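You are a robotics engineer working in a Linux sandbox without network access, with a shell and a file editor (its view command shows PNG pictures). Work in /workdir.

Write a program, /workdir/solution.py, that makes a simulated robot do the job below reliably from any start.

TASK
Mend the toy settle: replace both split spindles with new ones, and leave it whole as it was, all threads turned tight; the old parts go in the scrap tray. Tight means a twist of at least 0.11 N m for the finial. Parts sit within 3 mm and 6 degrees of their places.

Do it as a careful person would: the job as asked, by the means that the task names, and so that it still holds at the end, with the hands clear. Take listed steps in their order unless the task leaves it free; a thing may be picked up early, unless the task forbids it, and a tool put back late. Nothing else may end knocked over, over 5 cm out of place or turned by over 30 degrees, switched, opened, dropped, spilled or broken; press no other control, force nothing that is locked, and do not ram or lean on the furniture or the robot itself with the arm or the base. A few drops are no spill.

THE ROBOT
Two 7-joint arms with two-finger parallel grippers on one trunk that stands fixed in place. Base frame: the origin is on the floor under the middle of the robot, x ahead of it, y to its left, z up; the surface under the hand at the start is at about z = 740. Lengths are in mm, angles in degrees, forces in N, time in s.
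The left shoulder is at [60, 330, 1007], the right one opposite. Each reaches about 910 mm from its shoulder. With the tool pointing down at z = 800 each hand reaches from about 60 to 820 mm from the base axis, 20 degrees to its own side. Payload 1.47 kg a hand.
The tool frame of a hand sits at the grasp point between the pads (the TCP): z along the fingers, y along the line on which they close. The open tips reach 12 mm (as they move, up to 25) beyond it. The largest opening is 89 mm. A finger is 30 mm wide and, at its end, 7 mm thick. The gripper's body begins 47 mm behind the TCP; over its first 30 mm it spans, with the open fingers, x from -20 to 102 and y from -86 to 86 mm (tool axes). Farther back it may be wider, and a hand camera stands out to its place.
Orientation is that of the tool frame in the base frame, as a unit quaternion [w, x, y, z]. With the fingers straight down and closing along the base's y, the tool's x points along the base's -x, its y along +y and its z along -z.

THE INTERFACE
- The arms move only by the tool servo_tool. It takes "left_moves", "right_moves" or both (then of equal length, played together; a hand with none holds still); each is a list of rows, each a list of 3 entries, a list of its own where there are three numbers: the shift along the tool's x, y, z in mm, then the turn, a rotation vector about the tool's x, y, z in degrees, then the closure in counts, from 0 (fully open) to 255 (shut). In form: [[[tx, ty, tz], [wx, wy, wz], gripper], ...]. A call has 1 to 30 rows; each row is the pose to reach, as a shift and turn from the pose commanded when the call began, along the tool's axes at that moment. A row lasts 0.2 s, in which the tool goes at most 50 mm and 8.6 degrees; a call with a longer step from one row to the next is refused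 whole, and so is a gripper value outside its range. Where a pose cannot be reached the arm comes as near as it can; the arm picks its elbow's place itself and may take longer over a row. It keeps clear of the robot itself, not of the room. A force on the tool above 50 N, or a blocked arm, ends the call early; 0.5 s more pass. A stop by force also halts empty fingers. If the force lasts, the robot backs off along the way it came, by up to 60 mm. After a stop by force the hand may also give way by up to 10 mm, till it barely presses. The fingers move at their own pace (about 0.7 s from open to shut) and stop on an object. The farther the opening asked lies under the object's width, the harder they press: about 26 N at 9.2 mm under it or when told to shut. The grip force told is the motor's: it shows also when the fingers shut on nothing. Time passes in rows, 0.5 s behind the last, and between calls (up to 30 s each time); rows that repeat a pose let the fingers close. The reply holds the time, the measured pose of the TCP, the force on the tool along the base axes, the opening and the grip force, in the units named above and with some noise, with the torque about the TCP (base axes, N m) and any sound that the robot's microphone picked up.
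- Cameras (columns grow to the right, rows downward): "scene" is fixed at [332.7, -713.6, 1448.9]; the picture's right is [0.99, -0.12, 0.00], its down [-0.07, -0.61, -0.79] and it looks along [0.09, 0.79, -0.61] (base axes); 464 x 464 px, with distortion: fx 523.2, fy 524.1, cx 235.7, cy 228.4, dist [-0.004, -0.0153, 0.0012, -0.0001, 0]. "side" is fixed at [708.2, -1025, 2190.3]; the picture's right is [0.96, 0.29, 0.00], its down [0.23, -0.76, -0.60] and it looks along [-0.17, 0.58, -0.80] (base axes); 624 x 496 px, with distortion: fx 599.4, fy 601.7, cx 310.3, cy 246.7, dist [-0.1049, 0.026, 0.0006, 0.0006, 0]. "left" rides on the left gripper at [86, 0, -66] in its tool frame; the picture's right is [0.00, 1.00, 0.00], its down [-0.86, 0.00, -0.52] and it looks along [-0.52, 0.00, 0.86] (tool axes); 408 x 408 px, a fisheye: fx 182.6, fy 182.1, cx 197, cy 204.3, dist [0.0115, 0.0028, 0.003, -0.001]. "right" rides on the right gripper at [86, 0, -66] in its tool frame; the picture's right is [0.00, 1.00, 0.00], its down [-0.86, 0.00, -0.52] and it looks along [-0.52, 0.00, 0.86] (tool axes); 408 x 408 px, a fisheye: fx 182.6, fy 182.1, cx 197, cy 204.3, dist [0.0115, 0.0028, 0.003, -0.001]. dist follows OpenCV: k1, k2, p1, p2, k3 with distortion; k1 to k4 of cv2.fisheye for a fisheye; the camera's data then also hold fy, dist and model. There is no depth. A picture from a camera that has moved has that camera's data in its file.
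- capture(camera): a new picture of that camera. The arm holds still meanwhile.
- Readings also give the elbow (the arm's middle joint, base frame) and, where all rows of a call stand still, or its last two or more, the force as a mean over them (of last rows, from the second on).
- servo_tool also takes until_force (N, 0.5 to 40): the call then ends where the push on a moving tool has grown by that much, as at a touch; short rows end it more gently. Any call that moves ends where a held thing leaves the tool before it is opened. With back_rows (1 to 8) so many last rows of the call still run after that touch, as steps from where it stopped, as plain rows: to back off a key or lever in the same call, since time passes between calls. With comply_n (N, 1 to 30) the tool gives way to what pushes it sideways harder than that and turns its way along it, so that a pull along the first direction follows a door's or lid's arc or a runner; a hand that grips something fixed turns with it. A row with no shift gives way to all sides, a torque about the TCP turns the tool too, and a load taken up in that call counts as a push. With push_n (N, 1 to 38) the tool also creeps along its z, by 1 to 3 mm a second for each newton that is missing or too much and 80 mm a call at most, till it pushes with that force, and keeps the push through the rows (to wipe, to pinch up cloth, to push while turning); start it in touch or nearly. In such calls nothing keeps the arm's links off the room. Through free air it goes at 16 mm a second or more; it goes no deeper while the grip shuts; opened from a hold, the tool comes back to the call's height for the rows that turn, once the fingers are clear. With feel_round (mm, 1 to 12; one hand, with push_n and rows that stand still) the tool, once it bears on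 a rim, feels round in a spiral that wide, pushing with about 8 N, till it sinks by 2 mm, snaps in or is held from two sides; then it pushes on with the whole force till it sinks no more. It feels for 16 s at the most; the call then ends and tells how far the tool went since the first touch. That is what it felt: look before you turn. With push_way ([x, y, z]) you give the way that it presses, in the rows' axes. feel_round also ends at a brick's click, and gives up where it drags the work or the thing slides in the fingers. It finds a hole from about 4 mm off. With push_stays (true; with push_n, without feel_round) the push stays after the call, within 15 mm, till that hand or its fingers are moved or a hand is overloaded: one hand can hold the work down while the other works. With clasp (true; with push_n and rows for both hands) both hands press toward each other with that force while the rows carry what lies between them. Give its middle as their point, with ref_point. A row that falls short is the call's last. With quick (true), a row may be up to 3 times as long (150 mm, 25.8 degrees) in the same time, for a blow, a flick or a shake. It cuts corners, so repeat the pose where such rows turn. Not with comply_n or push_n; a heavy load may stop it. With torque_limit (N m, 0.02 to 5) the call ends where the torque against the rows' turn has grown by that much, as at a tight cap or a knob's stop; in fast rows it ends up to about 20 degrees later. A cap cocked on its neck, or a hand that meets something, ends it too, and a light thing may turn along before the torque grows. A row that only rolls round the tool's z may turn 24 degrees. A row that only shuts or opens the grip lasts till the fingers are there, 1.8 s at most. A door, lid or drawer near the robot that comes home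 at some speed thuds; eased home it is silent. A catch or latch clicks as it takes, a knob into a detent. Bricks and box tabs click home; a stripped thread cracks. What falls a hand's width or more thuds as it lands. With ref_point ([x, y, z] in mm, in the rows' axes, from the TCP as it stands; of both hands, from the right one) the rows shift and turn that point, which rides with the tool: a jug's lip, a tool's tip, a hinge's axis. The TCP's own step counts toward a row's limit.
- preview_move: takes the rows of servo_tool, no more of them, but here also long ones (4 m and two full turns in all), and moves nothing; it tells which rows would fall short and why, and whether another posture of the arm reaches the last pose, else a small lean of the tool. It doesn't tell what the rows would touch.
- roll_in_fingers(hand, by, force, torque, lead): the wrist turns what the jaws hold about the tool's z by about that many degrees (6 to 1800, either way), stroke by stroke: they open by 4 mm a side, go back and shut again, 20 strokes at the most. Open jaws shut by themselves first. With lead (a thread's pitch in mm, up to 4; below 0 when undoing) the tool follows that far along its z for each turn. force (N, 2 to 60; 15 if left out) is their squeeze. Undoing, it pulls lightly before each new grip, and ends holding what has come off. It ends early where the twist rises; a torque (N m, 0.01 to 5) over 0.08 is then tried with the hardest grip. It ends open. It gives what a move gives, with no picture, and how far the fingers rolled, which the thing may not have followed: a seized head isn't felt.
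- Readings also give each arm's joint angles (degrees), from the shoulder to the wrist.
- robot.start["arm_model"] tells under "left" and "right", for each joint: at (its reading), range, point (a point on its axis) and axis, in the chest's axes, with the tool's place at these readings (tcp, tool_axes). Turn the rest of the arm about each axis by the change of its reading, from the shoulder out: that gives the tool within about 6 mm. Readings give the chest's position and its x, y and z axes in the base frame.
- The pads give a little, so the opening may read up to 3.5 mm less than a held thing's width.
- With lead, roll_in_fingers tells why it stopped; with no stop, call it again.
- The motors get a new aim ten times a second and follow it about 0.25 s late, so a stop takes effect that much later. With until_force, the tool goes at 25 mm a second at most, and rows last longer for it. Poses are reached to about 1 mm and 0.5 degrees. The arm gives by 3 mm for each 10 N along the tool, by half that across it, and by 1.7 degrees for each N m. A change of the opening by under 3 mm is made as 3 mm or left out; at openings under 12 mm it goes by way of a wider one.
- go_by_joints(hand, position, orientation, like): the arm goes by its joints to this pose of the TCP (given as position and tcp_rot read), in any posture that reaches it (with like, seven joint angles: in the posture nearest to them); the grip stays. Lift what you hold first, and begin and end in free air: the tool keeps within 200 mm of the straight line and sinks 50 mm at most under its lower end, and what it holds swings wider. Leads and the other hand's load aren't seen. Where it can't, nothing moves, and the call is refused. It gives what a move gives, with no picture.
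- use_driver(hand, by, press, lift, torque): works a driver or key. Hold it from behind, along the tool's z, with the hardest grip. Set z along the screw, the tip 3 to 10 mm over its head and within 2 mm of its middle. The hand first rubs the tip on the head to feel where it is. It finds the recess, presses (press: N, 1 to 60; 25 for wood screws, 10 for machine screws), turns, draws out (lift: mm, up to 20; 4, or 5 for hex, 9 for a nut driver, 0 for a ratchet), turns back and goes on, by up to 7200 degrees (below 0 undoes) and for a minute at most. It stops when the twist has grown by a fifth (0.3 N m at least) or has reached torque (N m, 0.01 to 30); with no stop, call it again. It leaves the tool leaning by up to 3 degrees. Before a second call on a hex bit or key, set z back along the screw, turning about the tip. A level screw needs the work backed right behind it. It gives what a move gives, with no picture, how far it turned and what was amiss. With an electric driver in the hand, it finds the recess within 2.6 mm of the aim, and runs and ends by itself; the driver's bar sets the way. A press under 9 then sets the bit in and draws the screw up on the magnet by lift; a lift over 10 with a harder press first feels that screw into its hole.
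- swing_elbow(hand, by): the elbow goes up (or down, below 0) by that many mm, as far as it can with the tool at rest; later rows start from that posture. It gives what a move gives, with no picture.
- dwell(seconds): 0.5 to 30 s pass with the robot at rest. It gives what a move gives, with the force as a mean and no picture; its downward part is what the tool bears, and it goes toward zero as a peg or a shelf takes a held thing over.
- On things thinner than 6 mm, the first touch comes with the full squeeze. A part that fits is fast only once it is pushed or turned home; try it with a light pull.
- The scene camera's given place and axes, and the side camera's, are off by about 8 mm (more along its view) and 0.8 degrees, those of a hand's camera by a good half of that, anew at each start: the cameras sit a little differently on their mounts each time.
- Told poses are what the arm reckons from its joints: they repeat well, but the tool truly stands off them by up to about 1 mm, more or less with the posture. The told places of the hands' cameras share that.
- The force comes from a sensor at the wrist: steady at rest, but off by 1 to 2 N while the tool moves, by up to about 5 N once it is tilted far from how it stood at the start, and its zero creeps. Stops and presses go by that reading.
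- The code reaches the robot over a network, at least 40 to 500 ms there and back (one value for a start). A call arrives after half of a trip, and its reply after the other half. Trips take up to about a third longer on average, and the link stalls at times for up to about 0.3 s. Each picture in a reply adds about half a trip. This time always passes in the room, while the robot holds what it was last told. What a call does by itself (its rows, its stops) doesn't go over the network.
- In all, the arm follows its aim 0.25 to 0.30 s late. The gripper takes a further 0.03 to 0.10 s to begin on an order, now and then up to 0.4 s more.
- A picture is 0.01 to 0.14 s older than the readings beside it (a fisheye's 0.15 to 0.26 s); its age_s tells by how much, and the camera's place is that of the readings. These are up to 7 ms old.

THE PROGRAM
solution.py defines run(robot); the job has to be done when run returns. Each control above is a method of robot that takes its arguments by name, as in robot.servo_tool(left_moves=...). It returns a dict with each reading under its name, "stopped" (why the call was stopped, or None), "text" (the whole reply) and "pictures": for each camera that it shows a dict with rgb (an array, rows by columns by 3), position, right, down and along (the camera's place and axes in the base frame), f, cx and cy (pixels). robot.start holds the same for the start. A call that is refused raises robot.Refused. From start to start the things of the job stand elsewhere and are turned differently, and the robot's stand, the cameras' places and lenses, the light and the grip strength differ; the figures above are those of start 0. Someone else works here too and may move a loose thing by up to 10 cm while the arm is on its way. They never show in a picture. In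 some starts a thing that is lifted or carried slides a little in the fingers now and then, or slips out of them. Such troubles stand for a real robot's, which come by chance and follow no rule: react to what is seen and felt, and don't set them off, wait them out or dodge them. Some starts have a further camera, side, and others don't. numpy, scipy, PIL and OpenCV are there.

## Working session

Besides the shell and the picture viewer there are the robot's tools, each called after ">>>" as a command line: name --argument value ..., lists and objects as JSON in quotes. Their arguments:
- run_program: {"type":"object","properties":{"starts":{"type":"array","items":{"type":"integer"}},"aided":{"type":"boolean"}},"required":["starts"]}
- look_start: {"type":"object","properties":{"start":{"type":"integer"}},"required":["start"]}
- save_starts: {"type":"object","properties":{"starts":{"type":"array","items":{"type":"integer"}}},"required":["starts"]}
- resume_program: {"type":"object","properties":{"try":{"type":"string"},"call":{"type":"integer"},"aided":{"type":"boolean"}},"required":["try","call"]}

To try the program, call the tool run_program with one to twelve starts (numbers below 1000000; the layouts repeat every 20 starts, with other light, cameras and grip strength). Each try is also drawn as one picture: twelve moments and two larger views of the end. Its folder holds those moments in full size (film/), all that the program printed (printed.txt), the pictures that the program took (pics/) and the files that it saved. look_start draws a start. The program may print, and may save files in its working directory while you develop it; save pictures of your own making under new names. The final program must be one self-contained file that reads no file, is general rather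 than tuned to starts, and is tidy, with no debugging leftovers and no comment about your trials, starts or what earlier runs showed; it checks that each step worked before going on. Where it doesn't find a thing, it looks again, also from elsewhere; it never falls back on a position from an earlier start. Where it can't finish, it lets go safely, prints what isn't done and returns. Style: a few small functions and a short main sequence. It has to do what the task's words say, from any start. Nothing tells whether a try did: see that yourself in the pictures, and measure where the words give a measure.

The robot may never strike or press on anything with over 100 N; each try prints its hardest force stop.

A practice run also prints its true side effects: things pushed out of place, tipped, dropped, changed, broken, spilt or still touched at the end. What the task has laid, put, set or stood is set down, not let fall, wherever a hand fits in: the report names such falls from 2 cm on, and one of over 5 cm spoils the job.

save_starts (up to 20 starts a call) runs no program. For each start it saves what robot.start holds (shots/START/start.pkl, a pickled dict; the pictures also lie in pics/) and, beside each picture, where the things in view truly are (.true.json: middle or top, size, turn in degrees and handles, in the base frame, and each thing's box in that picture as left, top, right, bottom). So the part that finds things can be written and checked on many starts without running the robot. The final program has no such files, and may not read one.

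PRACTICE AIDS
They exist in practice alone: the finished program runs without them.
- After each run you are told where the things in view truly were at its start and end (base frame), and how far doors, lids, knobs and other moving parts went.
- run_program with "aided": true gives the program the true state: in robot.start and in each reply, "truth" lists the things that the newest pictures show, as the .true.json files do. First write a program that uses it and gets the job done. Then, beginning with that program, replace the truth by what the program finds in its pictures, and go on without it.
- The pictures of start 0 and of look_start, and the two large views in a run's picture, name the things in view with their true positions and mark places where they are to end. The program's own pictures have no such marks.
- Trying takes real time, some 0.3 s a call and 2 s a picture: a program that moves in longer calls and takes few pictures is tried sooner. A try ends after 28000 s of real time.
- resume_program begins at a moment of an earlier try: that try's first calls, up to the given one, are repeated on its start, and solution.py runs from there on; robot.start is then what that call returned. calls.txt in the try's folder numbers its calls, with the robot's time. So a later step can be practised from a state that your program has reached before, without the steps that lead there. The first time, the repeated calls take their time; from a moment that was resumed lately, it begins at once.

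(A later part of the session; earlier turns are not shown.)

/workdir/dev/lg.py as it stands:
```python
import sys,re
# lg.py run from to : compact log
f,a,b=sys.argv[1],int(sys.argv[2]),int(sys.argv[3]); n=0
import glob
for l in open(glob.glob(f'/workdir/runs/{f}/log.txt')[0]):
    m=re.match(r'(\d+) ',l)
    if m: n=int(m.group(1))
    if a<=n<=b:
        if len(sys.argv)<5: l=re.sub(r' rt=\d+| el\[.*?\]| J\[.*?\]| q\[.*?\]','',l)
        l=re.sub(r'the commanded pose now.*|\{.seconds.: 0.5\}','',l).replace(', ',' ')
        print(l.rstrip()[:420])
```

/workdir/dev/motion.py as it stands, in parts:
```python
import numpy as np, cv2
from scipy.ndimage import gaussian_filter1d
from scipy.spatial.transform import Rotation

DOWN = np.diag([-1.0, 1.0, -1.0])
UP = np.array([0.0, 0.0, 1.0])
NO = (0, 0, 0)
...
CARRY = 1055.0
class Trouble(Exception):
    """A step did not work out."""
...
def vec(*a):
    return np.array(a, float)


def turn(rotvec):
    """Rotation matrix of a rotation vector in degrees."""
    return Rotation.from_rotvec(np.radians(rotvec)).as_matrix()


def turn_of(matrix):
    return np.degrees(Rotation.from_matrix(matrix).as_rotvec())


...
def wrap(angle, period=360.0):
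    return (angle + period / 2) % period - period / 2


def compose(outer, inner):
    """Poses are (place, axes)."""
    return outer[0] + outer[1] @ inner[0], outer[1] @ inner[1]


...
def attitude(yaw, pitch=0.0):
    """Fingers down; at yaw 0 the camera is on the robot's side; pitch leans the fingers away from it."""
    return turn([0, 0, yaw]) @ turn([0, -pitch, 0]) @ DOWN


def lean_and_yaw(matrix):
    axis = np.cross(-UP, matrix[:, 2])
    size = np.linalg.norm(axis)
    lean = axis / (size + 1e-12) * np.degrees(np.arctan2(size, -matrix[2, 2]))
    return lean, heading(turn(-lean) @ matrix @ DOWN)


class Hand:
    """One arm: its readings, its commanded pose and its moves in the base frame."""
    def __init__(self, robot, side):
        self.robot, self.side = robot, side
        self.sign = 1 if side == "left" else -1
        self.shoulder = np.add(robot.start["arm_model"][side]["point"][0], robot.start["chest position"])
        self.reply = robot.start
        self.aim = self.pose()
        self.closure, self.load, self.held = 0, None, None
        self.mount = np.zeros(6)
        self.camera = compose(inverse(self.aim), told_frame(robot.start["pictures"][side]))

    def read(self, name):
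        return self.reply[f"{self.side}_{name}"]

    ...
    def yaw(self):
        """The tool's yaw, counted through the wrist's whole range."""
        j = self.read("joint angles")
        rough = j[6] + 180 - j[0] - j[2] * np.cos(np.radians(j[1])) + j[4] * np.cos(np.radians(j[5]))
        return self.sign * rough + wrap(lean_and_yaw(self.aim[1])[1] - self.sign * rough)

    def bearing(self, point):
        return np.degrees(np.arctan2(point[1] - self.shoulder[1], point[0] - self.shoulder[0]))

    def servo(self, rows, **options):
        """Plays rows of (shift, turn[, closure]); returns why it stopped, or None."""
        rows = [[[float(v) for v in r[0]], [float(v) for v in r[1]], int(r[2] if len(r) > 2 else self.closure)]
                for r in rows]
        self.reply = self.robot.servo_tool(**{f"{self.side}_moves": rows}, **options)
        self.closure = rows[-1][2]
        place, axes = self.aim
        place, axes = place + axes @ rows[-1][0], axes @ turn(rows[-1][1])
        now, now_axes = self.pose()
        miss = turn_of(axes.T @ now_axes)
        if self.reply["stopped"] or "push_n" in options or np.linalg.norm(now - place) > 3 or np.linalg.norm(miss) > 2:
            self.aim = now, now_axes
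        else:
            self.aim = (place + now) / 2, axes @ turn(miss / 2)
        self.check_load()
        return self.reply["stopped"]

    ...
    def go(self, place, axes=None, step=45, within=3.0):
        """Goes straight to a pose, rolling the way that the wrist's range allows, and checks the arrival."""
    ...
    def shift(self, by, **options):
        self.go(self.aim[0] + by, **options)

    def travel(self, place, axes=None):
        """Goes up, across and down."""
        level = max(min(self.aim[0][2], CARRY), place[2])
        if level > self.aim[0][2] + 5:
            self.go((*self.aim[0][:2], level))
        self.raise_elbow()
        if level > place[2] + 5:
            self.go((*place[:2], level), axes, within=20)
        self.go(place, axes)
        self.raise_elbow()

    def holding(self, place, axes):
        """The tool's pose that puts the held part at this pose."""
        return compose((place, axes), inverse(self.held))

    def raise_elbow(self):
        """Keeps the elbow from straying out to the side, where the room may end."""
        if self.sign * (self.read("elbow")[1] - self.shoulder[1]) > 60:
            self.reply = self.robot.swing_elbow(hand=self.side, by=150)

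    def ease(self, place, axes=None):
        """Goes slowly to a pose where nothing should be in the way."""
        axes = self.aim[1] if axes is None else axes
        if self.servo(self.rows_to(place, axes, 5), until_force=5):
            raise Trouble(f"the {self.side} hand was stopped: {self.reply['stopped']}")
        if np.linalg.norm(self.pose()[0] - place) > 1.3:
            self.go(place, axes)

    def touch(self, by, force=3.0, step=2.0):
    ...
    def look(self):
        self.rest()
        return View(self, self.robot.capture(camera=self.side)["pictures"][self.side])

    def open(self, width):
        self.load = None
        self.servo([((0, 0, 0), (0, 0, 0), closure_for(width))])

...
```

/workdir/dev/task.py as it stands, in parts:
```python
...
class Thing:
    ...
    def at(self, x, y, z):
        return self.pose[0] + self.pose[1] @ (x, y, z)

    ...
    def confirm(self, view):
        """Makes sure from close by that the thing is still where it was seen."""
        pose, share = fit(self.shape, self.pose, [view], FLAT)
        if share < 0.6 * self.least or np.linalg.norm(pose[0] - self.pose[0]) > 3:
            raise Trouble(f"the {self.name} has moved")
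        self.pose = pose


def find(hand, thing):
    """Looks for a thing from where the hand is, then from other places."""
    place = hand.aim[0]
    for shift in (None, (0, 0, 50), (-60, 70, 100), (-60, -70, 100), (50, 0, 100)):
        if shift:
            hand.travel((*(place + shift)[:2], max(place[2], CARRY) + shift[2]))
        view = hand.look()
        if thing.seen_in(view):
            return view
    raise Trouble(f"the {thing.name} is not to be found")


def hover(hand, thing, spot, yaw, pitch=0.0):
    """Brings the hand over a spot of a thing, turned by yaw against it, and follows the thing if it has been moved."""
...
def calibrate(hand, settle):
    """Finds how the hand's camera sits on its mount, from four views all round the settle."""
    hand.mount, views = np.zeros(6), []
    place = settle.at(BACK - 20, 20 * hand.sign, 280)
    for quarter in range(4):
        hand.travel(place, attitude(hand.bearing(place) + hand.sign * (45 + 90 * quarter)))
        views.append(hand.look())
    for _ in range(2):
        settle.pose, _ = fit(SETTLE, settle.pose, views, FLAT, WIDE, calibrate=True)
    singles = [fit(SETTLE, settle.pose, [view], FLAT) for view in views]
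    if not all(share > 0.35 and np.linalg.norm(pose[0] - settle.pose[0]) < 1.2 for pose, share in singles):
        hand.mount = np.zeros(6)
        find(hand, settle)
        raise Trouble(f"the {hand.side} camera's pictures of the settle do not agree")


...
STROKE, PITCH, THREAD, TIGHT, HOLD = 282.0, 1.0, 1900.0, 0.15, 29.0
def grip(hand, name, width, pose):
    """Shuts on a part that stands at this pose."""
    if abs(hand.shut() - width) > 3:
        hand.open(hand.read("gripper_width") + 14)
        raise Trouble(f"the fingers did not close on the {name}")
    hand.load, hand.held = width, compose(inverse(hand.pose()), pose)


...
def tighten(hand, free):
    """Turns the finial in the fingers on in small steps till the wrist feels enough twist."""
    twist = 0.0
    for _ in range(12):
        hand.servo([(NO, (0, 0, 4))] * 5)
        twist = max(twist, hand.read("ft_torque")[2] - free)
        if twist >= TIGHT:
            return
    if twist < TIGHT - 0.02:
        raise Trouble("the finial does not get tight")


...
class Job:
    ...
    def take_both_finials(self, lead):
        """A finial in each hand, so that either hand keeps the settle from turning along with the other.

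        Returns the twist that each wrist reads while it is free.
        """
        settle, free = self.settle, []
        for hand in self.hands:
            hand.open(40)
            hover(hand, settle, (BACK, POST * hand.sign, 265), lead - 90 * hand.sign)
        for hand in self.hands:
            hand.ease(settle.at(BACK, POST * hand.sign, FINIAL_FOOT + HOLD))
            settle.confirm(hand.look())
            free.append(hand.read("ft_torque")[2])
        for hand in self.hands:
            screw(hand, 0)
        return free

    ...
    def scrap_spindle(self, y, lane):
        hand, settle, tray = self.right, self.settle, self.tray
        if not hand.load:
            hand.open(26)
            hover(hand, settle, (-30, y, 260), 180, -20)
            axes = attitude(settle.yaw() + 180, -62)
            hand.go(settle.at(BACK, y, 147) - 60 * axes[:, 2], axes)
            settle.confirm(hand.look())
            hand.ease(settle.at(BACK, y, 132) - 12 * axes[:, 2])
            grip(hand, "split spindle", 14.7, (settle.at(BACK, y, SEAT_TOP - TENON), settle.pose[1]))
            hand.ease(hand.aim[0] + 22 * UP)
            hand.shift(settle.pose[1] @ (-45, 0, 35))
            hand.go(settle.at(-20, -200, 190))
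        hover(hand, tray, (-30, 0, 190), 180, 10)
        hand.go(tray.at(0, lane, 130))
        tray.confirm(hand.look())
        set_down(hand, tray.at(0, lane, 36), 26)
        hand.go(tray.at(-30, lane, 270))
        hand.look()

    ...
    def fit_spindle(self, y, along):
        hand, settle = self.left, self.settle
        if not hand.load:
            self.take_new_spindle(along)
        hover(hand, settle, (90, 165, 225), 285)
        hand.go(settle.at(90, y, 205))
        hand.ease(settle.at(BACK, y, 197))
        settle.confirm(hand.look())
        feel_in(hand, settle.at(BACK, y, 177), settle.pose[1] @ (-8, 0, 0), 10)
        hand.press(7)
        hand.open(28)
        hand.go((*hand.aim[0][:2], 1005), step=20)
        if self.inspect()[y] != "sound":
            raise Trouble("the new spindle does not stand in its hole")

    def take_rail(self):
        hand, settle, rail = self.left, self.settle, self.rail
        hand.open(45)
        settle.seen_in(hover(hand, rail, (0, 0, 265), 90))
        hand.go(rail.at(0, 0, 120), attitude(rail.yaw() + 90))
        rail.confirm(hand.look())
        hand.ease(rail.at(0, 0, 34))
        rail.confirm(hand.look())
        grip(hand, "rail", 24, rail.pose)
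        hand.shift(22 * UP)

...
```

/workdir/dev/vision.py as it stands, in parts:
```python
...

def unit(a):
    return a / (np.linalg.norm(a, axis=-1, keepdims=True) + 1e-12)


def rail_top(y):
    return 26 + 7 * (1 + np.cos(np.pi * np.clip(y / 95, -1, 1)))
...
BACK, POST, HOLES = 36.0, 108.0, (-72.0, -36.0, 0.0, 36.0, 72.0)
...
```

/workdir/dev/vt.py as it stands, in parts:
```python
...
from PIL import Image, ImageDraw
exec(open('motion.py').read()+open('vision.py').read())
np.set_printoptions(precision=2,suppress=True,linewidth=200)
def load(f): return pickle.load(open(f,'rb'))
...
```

```bash
cd /workdir; for s in 36 38 41 42 44; do echo $s; tail -48 runs/020_start$s/log.txt | grep -E 'servo|dwell|finial' | sed -E 's/^([0-9]+) (s|d)[a-z]* .* rt=[0-9]+ ([lr]) .*F\[(.*)\] T\[.*, (.*)\] w([0-9]+).*/\3\2:\5(\6)/; s/^ +T.*finial \[[^]]*\] (-?[0-9]+).*/f\1/' | grep -v capture | tr '\n' ' '; echo; done; python3 dev/lg.py 020_start41 62 78 | cut -c1-200
```

```text
36
f54 rs:0.0(24) f46 ls:0.0(24) f50 ls:0.03(24) f46 ls:0.04(24) f42 ls:0.02(24) f38 ls:0.01(24) f34 ls:0.07(24) f32 ls:0.1(24) f29 ls:0.09(24) f26 ls:0.15(24) f24 ls:0.19(24) f22 rs:0.02(24) f42 rs:0.05(24) f38 rs:0.06(24) f34 rs:0.04(24) f30 rs:0.1(24) f26 rs:0.07(24) rs:0.07(24) rs:0.12(24) f25 rs:0.12(24) f23 rs:0.14(24) f20 rs:0.18(24) f19 ls:0.02(38) rs:0.0(39) ls:0.01(38) rs:0.0(39) 
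38
rs:0.02(40) rs:0.02(40) rs:0.02(40) rs:0.01(40) rd:0.01(40) ls:0.02(39) ld:0.03(39) rs:0.02(40) rd:0.02(40) ls:-0.03(24) f41 rs:0.04(24) f33 ls:0.07(24) f37 ls:0.08(24) f33 ls:0.11(24) f29 ls:0.17(24) f25 ls:0.27(24) f21 rs:0.04(24) f21 rs:0.04(24) f26 rs:0.14(24) f24 rs:0.17(24) f21 ls:0.03(38) rs:0.01(38) f21 ls:0.02(38) rs:0.02(38) 
41
ls:-0.01(40) ld:-0.02(40) rs:0.0(40) rd:0.0(40) ls:0.02(24) rs:-0.01(24) ls:0.03(24) f27 ls:0.01(24) f23 ls:0.03(24) f20 ls:0.06(24) f17 ls:0.07(24) f14 ls:0.08(24) f12 ls:0.11(24) f9 ls:0.09(24) f7 ls:0.2(24) f5 rs:0.01(24) f46 rs:0.05(24) f42 rs:0.03(24) f38 rs:0.08(24) f34 rs:0.09(24) f30 rs:0.03(24) f5 rs:0.15(24) f29 ls:0.0(38) rs:-0.01(38) ls:-0.01(38) rs:0.0(38) 
42
rs:0.0(40) rs:-0.01(40) rs:-0.01(40) rs:-0.01(40) rd:-0.01(40) ls:-0.01(40) ld:-0.01(40) rs:-0.01(40) rd:-0.01(40) ls:0.02(24) rs:-0.02(24) f23 ls:0.03(24) f24 ls:0.05(24) f26 ls:0.06(24) f22 ls:0.09(24) f24 ls:0.04(24) f17 ls:0.09(24) f23 ls:0.17(24) f13 rs:0.15(24) f20 ls:-0.01(38) rs:0.0(38) ls:-0.01(38) rs:-0.01(38) 
44
ls:0.01(40) ld:0.01(40) rs:0.0(40) rd:0.0(40) ls:0.01(24) rs:0.01(24) f34 ls:0.06(24) f40 ls:0.03(24) f36 ls:0.07(24) f32 ls:0.1(24) f28 ls:0.1(24) f26 ls:0.08(24) ls:0.14(24) ls:0.09(24) ls:0.09(24) f24 ls:0.13(24) f21 ls:0.15(24) f20 ls:0.16(24) f20 rs:0.04(24) f19 rs:0.1(24) f26 rs:0.18(24) f24 ls:0.01(38) rs:0.0(38) ls:0.0(38) rs:0.01(38) 
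62 capture left snap_013_attempt.loosen_finials.take_both_finials
      fit confirm SETTLE [409.4 40.2 740.0] [-0.0 -0.0 -0.0] 0.42
63 servo {'until_force': 5} t=72.9 r [445.7 -67.7 962.7] F[-0.1 0.3 0.6] T[-0.04 -0.01 0.0] w40.0/0.1
64 dwell  t=74.0 r [445.6 -67.8 962.6] F[-0.2 0.3 0.6] T[-0.04 -0.02 0.01] w40.0/0.0
65 capture right snap_014_attempt.loosen_finials.take_both_finials
      fit confirm SETTLE [410.3 39.4 740.0] [0.0 0.0 -0.0] 0.53
66 servo  t=75.2 l [445.9 148.3 963.1] F[-0.6 0.2 -0.1] T[0.03 0.03 0.02] w24.8/28.1
67 servo  t=76.5 r [445.8 -68.0 962.7] F[0.5 -0.3 0.8] T[-0.08 -0.04 -0.01] w24.8/27.5
      T finial [445 -68 950] -90 0
68 servo  t=78.7 l [445.8 148.3 963.2] F[0.0 0.0 0.1] T[-0.01 0.03 0.0] w24.8/28.2
      T finial [446 148 950] -50 0; split  [445 -32 867] -90 0
69 servo  t=81.0 r [445.7 -68.0 962.8] F[0.0 0.2 0.4] T[-0.05 0.01 0.01] w24.8/28.2
      T finial [445 -68 950] -50 0
70 servo  t=82.0 l [446.0 148.2 963.2] F[0.1 -0.3 -0.1] T[0.04 0.02 -0.01] w38.1/0.1
71 servo  t=83.1 r [445.7 -68.0 962.8] F[0.0 0.5 0.2] T[-0.08 -0.01 -0.01] w38.1/0.0
72 servo  t=84.7 l [445.9 148.1 1054.4] F[0.0 -0.1 -0.3] T[0.02 -0.01 0.0] w38.1/0.1
73 servo  t=86.3 r [445.2 -68.1 1055.2] F[-0.1 0.1 0.2] T[-0.01 -0.01 -0.02] w38.1/0.1
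74 servo  t=87.6 r [445.1 -67.6 1055.3] F[-0.2 0.2 0.3] T[-0.03 -0.03 -0.02] w38.1/0.1
75 servo  t=89.7 r [410.3 -360.7 1059.5] F[0.0 0.1 0.3] T[-0.01 0.02 -0.02] w38.1/0.1
76 servo  t=91.1 l [445.9 147.9 1054.4] F[0.4 -0.2 -0.4] T[0.05 0.06 -0.01] w41.3/0.1
77 servo  t=94.4 l [445.8 148.3 1054.5] F[-0.1 -0.3 0.0] T[0.04 -0.01 0.0] w41.3/0.1
78 servo  t=96.4 l [447.8 -68.4 1055.4] F[0.1 -0.2 0.2] T[0.03 0.02 -0.01] w41.3/0.0
```

```bash
cd /workdir/dev; python3 - <<'E'
s=open('motion.py').read()
s=s.replace('''from scipy.ndimage import gaussian_filter1d
''','''from scipy.ndimage import gaussian_filter1d
from scipy.optimize import least_squares
''')
s=s.replace('''        self.shoulder = np.add(robot.start["arm_model"][side]["point"][0], robot.start["chest position"])
''','''        self.model, self.chest = robot.start["arm_model"][side], vec(*robot.start["chest position"])
        self.shoulder = self.chest + self.model["point"][0]
''')
s=s.replace('''    def servo(self, rows, **options):''','''    def pose_at(self, angles):
        model, pose = self.model, (self.chest, np.eye(3))
        for point, axis, change in zip(model["point"], model["axis"], angles - vec(*model["at"])):
            spin = turn(vec(*axis) * change)
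            pose = compose(pose, (point - spin @ point, spin))
        return compose(pose, (model["tcp"], np.transpose(model["tool_axes"])))

    def posture(self, place, axes):
        """The joint angles for a pose with the elbow up, or None if it is out of reach."""
        def miss(angles):
            now, now_axes = self.pose_at(angles)
            return np.r_[now - place, 5 * turn_of(now_axes.T @ axes), 0.01 * angles[2]]

        first = -self.sign * self.bearing(place)
        last = wrap(self.sign * lean_and_yaw(axes)[1] - 180 + first)
        low, high = np.transpose(self.model["range"]) + vec(5, -5)[:, None]
        guess = np.clip((first, 0, 0, 100, 0, 80, last), low + 1, high - 1)
        found = least_squares(miss, guess, bounds=(low, high), max_nfev=40)
        return found.x if found.cost < 0.5 else None

    def servo(self, rows, **options):''')
a=s.index('    def travel(self'); b=s.index('    def holding(self')
s=s[:a]+'''    def travel(self, place, axes=None):
        """Goes up, across and down; an empty hand crosses high and by its joints, which sets its posture right."""
        place, axes = vec(*place), self.aim[1] if axes is None else axes
        far = np.linalg.norm((place - self.aim[0])[:2]) > 40 or np.linalg.norm(turn_of(axes.T @ self.aim[1])) > 25
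        by_joints = far and not self.load
        level = max(CARRY if by_joints else min(self.aim[0][2], CARRY), place[2])
        if level > self.aim[0][2] + 5:
            self.go((*self.aim[0][:2], level), within=20)
        if not (by_joints and self.unfold(vec(*place[:2], level), axes)) and level > place[2] + 5:
            self.go((*place[:2], level), axes, within=20)
        self.go(place, axes)
        self.raise_elbow()

    def unfold(self, place, axes):
        """Goes to a pose by the joints; False if it can't."""
        like = self.posture(place, axes)
        if like is None:
            return False
        x, y, z, w = Rotation.from_matrix(axes).as_quat().tolist()
        try:
            self.reply = self.robot.go_by_joints(hand=self.side, position=place.tolist(), orientation=[w, x, y, z],
                                                 like=like.tolist())
        except self.robot.Refused:
            return False
        self.aim = self.pose()
        return not self.reply["stopped"]

'''+s[b:]
s=s.replace('''        if self.sign * (self.read("elbow")[1] - self.shoulder[1]) > 60:
''','''        wrist = self.aim[0] - 250 * self.aim[1][:, 2]
        if abs(unit(np.cross(UP, wrist - self.shoulder)) @ (self.read("elbow") - self.shoulder)) > 80:
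''')
s=s.replace('''def turn(rotvec):''','''def unit(a):
    return a / (np.linalg.norm(a, axis=-1, keepdims=True) + 1e-12)


def turn(rotvec):''')
open('motion.py','w').write(s)
s=open('vision.py').read()
s=s.replace('''def unit(a):
    return a / (np.linalg.norm(a, axis=-1, keepdims=True) + 1e-12)


''','')
open('vision.py','w').write(s)

s=open('task.py').read()
s=s.replace('''        if share < 0.6 * self.least or np.linalg.norm(pose[0] - self.pose[0]) > 3:
            raise Trouble(f"the {self.name} has moved")
        self.pose = pose
''','''        if share < 0.6 * self.least or np.linalg.norm(pose[0] - self.pose[0]) > 5:
            raise Trouble(f"the {self.name} has moved")
        return pose
''')
s=s.replace('''    for quarter in range(4):
        hand.travel(place, attitude(hand.bearing(place) + hand.sign * (45 + 90 * quarter)))
''','''    for quarter in range(4):
        (hand.go if quarter else hand.travel)(place, attitude(hand.bearing(place) + hand.sign * (45 + 90 * quarter)))
''')
s=s.replace('''            hover(hand, settle, (BACK, POST * hand.sign, 265), lead - 90 * hand.sign)
        for hand in self.hands:
''','''            hover(hand, settle, (BACK, POST * hand.sign, 265), lead - 90 * hand.sign)
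''')
s=s.replace('''    twist = 0.0
    for _ in range(12):
        hand.servo([(NO, (0, 0, 4))] * 5)
        twist = max(twist, hand.read("ft_torque")[2] - free)
        if twist >= TIGHT:
            return
    if twist < TIGHT - 0.02:
''','''    twists = [0.0]
    for _ in range(15):
        hand.servo([(NO, (0, 0, 4))] * 2)
        twists.append(hand.read("ft_torque")[2] - free)
        if min(twists[-2:]) >= TIGHT:
            return
    if np.mean(twists[-4:]) < TIGHT - 0.025:
''')
s=s.replace('''            hand.go(settle.at(BACK, y, 147) - 60 * axes[:, 2], axes)
''','''            hand.travel(settle.at(BACK, y, 147) - 60 * axes[:, 2], axes)
''')
s=s.replace('''            hand.shift(settle.pose[1] @ (-45, 0, 35))
            hand.go(settle.at(-20, -200, 190))
''','''            hand.go(settle.at(-12, y, 205), attitude(settle.yaw() + 180, -45))
            hand.go(settle.at(-20, -190, 170), attitude(settle.yaw() + 180, -10))
''')
s=s.replace('''        tray.confirm(hand.look())
''','''        tray.pose = tray.confirm(hand.look())
''')
s=s.replace('''        hand.ease(settle.at(BACK, y, 197))
        settle.confirm(hand.look())
''','''        hand.ease(settle.at(BACK, y, 197))
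        settle.pose = settle.confirm(hand.look())
''')
s=s.replace('''        view = hand.look()
        settle.confirm(view)
''','''        view = hand.look()
        settle.pose = settle.confirm(view)
''')
s=s.replace('''            settle.confirm(hand.look())
            grip(hand, "rail", 24,''','''            settle.pose = settle.confirm(hand.look())
            grip(hand, "rail", 24,''')
s=s.replace('''        rail.confirm(hand.look())
''','''        rail.pose = rail.confirm(hand.look())
''')
open('task.py','w').write(s)
E
cat > t23.py <<'E'
exec(open('vt.py').read())
class R: start=load('../shots/0/start.pkl')
L,Rr=Hand(R,'left'),Hand(R,'right')
t=time.time()
for h,p,y,pt in [(L,[446,148,1055],0,0),(L,[446,248,1055],30,0),(L,[446,40,1055],90,0),(L,[265,-60,1055],90,0),(L,[265,40,1055],90,0),(L,[630,400,1055],270,0),(L,[466,400,1060],30,0),(L,[446,-68,1055],320-46,0),(L,[446,148,1055],295,0),
  (Rr,[393,-32,1055],180,-62),(Rr,[393,176,1055],180,-62),(Rr,[493,76,1055],180,-62),(Rr,[380,-32,1055],180,-20),(Rr,[410,-360,1060],180,0),(Rr,[446,-68,1055],70,0),(Rr,[446,-68,1055],115,0),(Rr,[674,-229,780],180,10),(Rr,[610,300,760],180,0),(Rr,[640,400,760],180,0),(L,[675,-200,760],90,0)]:
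    q=h.posture(vec(*p),attitude(y,pt)); print(h.side,p,y,pt,None if q is None else np.round(q))
print(time.time()-t); print(L.pose_at(vec(*L.read('joint angles'))),L.pose())
E
python3 t23.py
```

```text
left [446, 148, 1055] 0 0 [  25.  -10.    0.  113.   -0.   77. -155.]
left [446, 248, 1055] 30 0 [  12.  -16.   -0.  119.   -0.   77. -138.]
left [446, 40, 1055] 90 0 [ 37.   1.  -0. 102.  -0.  78. -53.]
left [265, -60, 1055] 90 0 [ 62.  -8.   0. 111.  -0.  77. -28.]
left [265, 40, 1055] 90 0 [ 55. -24.  -0. 126.  -0.  78. -35.]
left [630, 400, 1055] 270 0 [-7. 20.  0. 77. -0. 83. 83.]
left [466, 400, 1060] 30 0 [ -10.  -13.   -0.  115.   -0.   78. -160.]
left [446, -68, 1055] 274 0 [ 46.  15.  -0.  83.  -0.  82. 140.]
left [446, 148, 1055] 295 0 [ 25. -10.   0. 113.  -0.  77. 140.]
right [393, -32, 1055] 180 -62 [ 61. -25.   0. 145. -76.  53. 108.]
right [393, 176, 1055] 180 -62 [ 74.  12.   0. 105. -70.  64. 109.]
right [493, 76, 1055] 180 -62 [ 56.   3.   0. 117. -78.  48. 107.]
right [380, -32, 1055] 180 -20 [ 50. -19.   0. 126. -17.  61.  57.]
right [410, -360, 1060] 180 0 [ -5. -25.   0. 126.   0.  79.  -5.]
right [446, -68, 1055] 70 0 [ 34.  -3.  -0. 105.  -0.  77. 144.]
right [446, -68, 1055] 115 0 [ 34.  -3.  -0. 105.  -0.  77.  99.]
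right [674, -229, 780] 180 10 [ 9. 50.  0. 72.  2. 68.  8.]
right [610, 300, 760] 180 0 None
right [640, 400, 760] 180 0 None
left [675, -200, 760] 90 0 None
0.44660353660583496
(array([ 348.53,  180.09, 1153.13]), array([[-1.,  0.,  0.],
       [ 0.,  1.,  0.],
       [-0.,  0., -1.]])) (array([ 348.5,  180.2, 1153.1]), array([[-1.,  0.,  0.],
       [ 0.,  1.,  0.],
       [ 0.,  0., -1.]]))
```

```bash
cd /workdir; ls dev; cat dev/mk.sh; wc -l dev/*.py; cat dev/motion.py
```

```text
bench.py
cam.py
debug.py
e1.py
e2.py
e3.py
e4.py
e5.py
e6.py
e7.py
e8.py
e9.py
elb.py
held.py
kin.py
lg.py
lib0.py
lib1.py
mk.sh
mont.py
motion.py
motion_v2.py
p1.py
st.py
st1.py
state.py
t1.py
t10.py
t11.py
t12.py
t13.py
t14.py
t15.py
t16.py
t2.py
t20.py
t21.py
t22.py
t23.py
t3.py
t4.py
t5.py
t6.py
t7.py
t8.py
t9.py
task.py
task_v1.py
task_v2.py
tq.py
vision.py
vision_v2.py
vt.py
wrap.py
x.py
x1.py
#!/bin/sh
cd /workdir/dev; cat motion.py vision.py task.py debug.py wrap.py $1 > ../solution.py; python3 -c "import ast;ast.parse(open('../solution.py').read())"
    28 dev/bench.py
    30 dev/cam.py
    54 dev/debug.py
    16 dev/e1.py
    21 dev/e2.py
    25 dev/e3.py
    30 dev/e4.py
    39 dev/e5.py
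   107 dev/e6.py
    93 dev/e7.py
    12 dev/e8.py
    16 dev/e9.py
    10 dev/elb.py
    19 dev/held.py
    28 dev/kin.py
    11 dev/lg.py
    49 dev/lib0.py
    83 dev/lib1.py
    14 dev/mont.py
   255 dev/motion.py
   213 dev/motion_v2.py
    19 dev/p1.py
     9 dev/st.py
    20 dev/st1.py
    13 dev/state.py
     9 dev/t1.py
    13 dev/t10.py
     5 dev/t11.py
     6 dev/t12.py
    10 dev/t13.py
    18 dev/t14.py
    11 dev/t15.py
    32 dev/t16.py
    13 dev/t2.py
     9 dev/t20.py
    17 dev/t21.py
     9 dev/t22.py
     8 dev/t23.py
    11 dev/t3.py
    34 dev/t4.py
    19 dev/t5.py
    18 dev/t6.py
    12 dev/t7.py
     5 dev/t8.py
     6 dev/t9.py
   447 dev/task.py
   376 dev/task_v1.py
   407 dev/task_v2.py
    18 dev/tq.py
   241 dev/vision.py
   245 dev/vision_v2.py
    63 dev/vt.py
    27 dev/wrap.py
    23 dev/x.py
    14 dev/x1.py
  3340 total
import numpy as np, cv2
from scipy.ndimage import gaussian_filter1d
from scipy.optimize import least_squares
from scipy.spatial.transform import Rotation

DOWN = np.diag([-1.0, 1.0, -1.0])
UP = np.array([0.0, 0.0, 1.0])
NO = (0, 0, 0)
SHUT = 255
CARRY = 1055.0


class Trouble(Exception):
    """A step did not work out."""


class Lost(Trouble):
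    """A part has left the fingers."""


def vec(*a):
    return np.array(a, float)


def unit(a):
    return a / (np.linalg.norm(a, axis=-1, keepdims=True) + 1e-12)


def turn(rotvec):
    """Rotation matrix of a rotation vector in degrees."""
    return Rotation.from_rotvec(np.radians(rotvec)).as_matrix()


def turn_of(matrix):
    return np.degrees(Rotation.from_matrix(matrix).as_rotvec())


def heading(matrix):
    return np.degrees(np.arctan2(matrix[1, 0], matrix[0, 0]))


def wrap(angle, period=360.0):
    return (angle + period / 2) % period - period / 2


def compose(outer, inner):
    """Poses are (place, axes)."""
    return outer[0] + outer[1] @ inner[0], outer[1] @ inner[1]


def inverse(pose):
    return -pose[1].T @ pose[0], pose[1].T


def told_frame(picture):
    axes = np.array([picture["right"], picture["down"], picture["along"]], float).T
    return vec(*picture["position"]), Rotation.from_matrix(axes).as_matrix()


def attitude(yaw, pitch=0.0):
    """Fingers down; at yaw 0 the camera is on the robot's side; pitch leans the fingers away from it."""
    return turn([0, 0, yaw]) @ turn([0, -pitch, 0]) @ DOWN


def lean_and_yaw(matrix):
    axis = np.cross(-UP, matrix[:, 2])
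    size = np.linalg.norm(axis)
    lean = axis / (size + 1e-12) * np.degrees(np.arctan2(size, -matrix[2, 2]))
    return lean, heading(turn(-lean) @ matrix @ DOWN)


class Hand:
    """One arm: its readings, its commanded pose and its moves in the base frame."""

    def __init__(self, robot, side):
        self.robot, self.side = robot, side
        self.sign = 1 if side == "left" else -1
        self.model, self.chest = robot.start["arm_model"][side], vec(*robot.start["chest position"])
        self.shoulder = self.chest + self.model["point"][0]
        self.reply = robot.start
        self.aim = self.pose()
        self.closure, self.load, self.held = 0, None, None
        self.mount = np.zeros(6)
        self.camera = compose(inverse(self.aim), told_frame(robot.start["pictures"][side]))

    def read(self, name):
        return self.reply[f"{self.side}_{name}"]

    def pose(self):
        w, x, y, z = self.read("tcp_rot")
        return vec(*self.read("position")), Rotation.from_quat([x, y, z, w]).as_matrix()

    def yaw(self):
        """The tool's yaw, counted through the wrist's whole range."""
        j = self.read("joint angles")
        rough = j[6] + 180 - j[0] - j[2] * np.cos(np.radians(j[1])) + j[4] * np.cos(np.radians(j[5]))
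        return self.sign * rough + wrap(lean_and_yaw(self.aim[1])[1] - self.sign * rough)

    def bearing(self, point):
        return np.degrees(np.arctan2(point[1] - self.shoulder[1], point[0] - self.shoulder[0]))

    def pose_at(self, angles):
        model, pose = self.model, (self.chest, np.eye(3))
        for point, axis, change in zip(model["point"], model["axis"], angles - vec(*model["at"])):
            spin = turn(vec(*axis) * change)
            pose = compose(pose, (point - spin @ point, spin))
        return compose(pose, (model["tcp"], np.transpose(model["tool_axes"])))

    def posture(self, place, axes):
        """The joint angles for a pose with the elbow up, or None if it is out of reach."""
        def miss(angles):
            now, now_axes = self.pose_at(angles)
            return np.r_[now - place, 5 * turn_of(now_axes.T @ axes), 0.01 * angles[2]]

        first = -self.sign * self.bearing(place)
        last = wrap(self.sign * lean_and_yaw(axes)[1] - 180 + first)
        low, high = np.transpose(self.model["range"]) + vec(5, -5)[:, None]
        guess = np.clip((first, 0, 0, 100, 0, 80, last), low + 1, high - 1)
        found = least_squares(miss, guess, bounds=(low, high), max_nfev=40)
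        return found.x if found.cost < 0.5 else None

    def servo(self, rows, **options):
        """Plays rows of (shift, turn[, closure]); returns why it stopped, or None."""
        rows = [[[float(v) for v in r[0]], [float(v) for v in r[1]], int(r[2] if len(r) > 2 else self.closure)]
                for r in rows]
        self.reply = self.robot.servo_tool(**{f"{self.side}_moves": rows}, **options)
        self.closure = rows[-1][2]
        place, axes = self.aim
        place, axes = place + axes @ rows[-1][0], axes @ turn(rows[-1][1])
        now, now_axes = self.pose()
        miss = turn_of(axes.T @ now_axes)
        if self.reply["stopped"] or "push_n" in options or np.linalg.norm(now - place) > 3 or np.linalg.norm(miss) > 2:
            self.aim = now, now_axes
        else:
            self.aim = (place + now) / 2, axes @ turn(miss / 2)
        self.check_load()
        return self.reply["stopped"]

    def check_load(self):
        if self.load and self.read("gripper_width") < self.load - 5:
            self.load = None
            raise Lost(f"a part slipped out of the {self.side} hand")

    def roll(self, angle):
        count = min(int(np.ceil(abs(angle) / (12 if self.load else 23.5))), 30)
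        return self.servo([((0, 0, 0), (0, 0, angle * i / count)) for i in range(1, count + 1)])

    def rows_to(self, place, axes, step):
        start, start_axes = self.aim
        shift, change = start_axes.T @ (place - start), turn_of(start_axes.T @ axes)
        count = int(np.ceil(max(np.linalg.norm(shift) / step, np.linalg.norm(change) / 8, 1)))
        shares = np.linspace(0, 1, min(count, 30) + 1)[1:]
        if self.load and step > 10:
            shares = (1 - np.cos(np.linspace(0, np.pi, min(3 * count, 30) + 1)[1:])) / 2
        return [(shift * share, change * share) for share in shares]

    def go(self, place, axes=None, step=45, within=3.0):
        """Goes straight to a pose, rolling the way that the wrist's range allows, and checks the arrival."""
        place = vec(*place)
        axes = self.aim[1] if axes is None else axes
        bearing = self.bearing(place)
        spin = bearing + self.sign * (self.sign * (lean_and_yaw(axes)[1] - bearing) % 360) - self.yaw()
        stopped = None
        if abs(spin) > 25:
            stopped = self.roll(-spin)
            self.raise_elbow()
        for _ in range(4):
            stopped = stopped or self.servo(self.rows_to(place, axes, step))
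            if stopped:
                raise Trouble(f"the {self.side} hand was stopped on its way: {stopped}")
            now, now_axes = self.pose()
            miss, skew = np.linalg.norm(now - place), np.linalg.norm(turn_of(now_axes.T @ axes))
            if miss < within and skew < within * 0.7:
                return
        raise Trouble(f"the {self.side} hand did not reach {np.round(place)}")

    def shift(self, by, **options):
        self.go(self.aim[0] + by, **options)

    def travel(self, place, axes=None):
        """Goes up, across and down; an empty hand crosses high and by its joints, which sets its posture right."""
        place, axes = vec(*place), self.aim[1] if axes is None else axes
        far = np.linalg.norm((place - self.aim[0])[:2]) > 40 or np.linalg.norm(turn_of(axes.T @ self.aim[1])) > 25
        by_joints = far and not self.load
        level = max(CARRY if by_joints else min(self.aim[0][2], CARRY), place[2])
        if level > self.aim[0][2] + 5:
            self.go((*self.aim[0][:2], level), within=20)
        if not (by_joints and self.unfold(vec(*place[:2], level), axes)) and level > place[2] + 5:
            self.go((*place[:2], level), axes, within=20)
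        self.go(place, axes)
        self.raise_elbow()

    def unfold(self, place, axes):
        """Goes to a pose by the joints; False if it can't."""
        like = self.posture(place, axes)
        if like is None:
            return False
        x, y, z, w = Rotation.from_matrix(axes).as_quat().tolist()
        try:
            self.reply = self.robot.go_by_joints(hand=self.side, position=place.tolist(), orientation=[w, x, y, z],
                                                 like=like.tolist())
        except self.robot.Refused:
            return False
        self.aim = self.pose()
        return not self.reply["stopped"]

    def holding(self, place, axes):
        """The tool's pose that puts the held part at this pose."""
        return compose((place, axes), inverse(self.held))

    def raise_elbow(self):
        """Keeps the elbow from straying out to the side, where the room may end."""
        wrist = self.aim[0] - 250 * self.aim[1][:, 2]
        if abs(unit(np.cross(UP, wrist - self.shoulder)) @ (self.read("elbow") - self.shoulder)) > 80:
            self.reply = self.robot.swing_elbow(hand=self.side, by=150)

    def ease(self, place, axes=None):
        """Goes slowly to a pose where nothing should be in the way."""
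        axes = self.aim[1] if axes is None else axes
        if self.servo(self.rows_to(place, axes, 5), until_force=5):
            raise Trouble(f"the {self.side} hand was stopped: {self.reply['stopped']}")
        if np.linalg.norm(self.pose()[0] - place) > 1.3:
            self.go(place, axes)

    def touch(self, by, force=3.0, step=2.0):
        """Moves by this much at most; True if it met something."""
        return bool(self.servo(self.rows_to(self.aim[0] + by, self.aim[1], step), until_force=force))

    def press(self, force):
        self.servo([(NO, NO)] * 4, push_n=force)

    def height(self):
        return self.read("position")[2]

    def rest(self):
        """Stands still for a moment; returns the upward force on the tool."""
        self.reply = self.robot.dwell(seconds=0.5)
        self.check_load()
        return self.read("ft_force")[2]

    def look(self):
        self.rest()
        return View(self, self.robot.capture(camera=self.side)["pictures"][self.side])

    def open(self, width):
        self.load = None
        self.servo([((0, 0, 0), (0, 0, 0), closure_for(width))])

    def shut(self):
        self.servo([((0, 0, 0), (0, 0, 0), SHUT)] * 2)
        return self.read("gripper_width")


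def closure_for(width):
    return int(np.clip(round((88.9 - width) / 0.3486), 0, SHUT))
```

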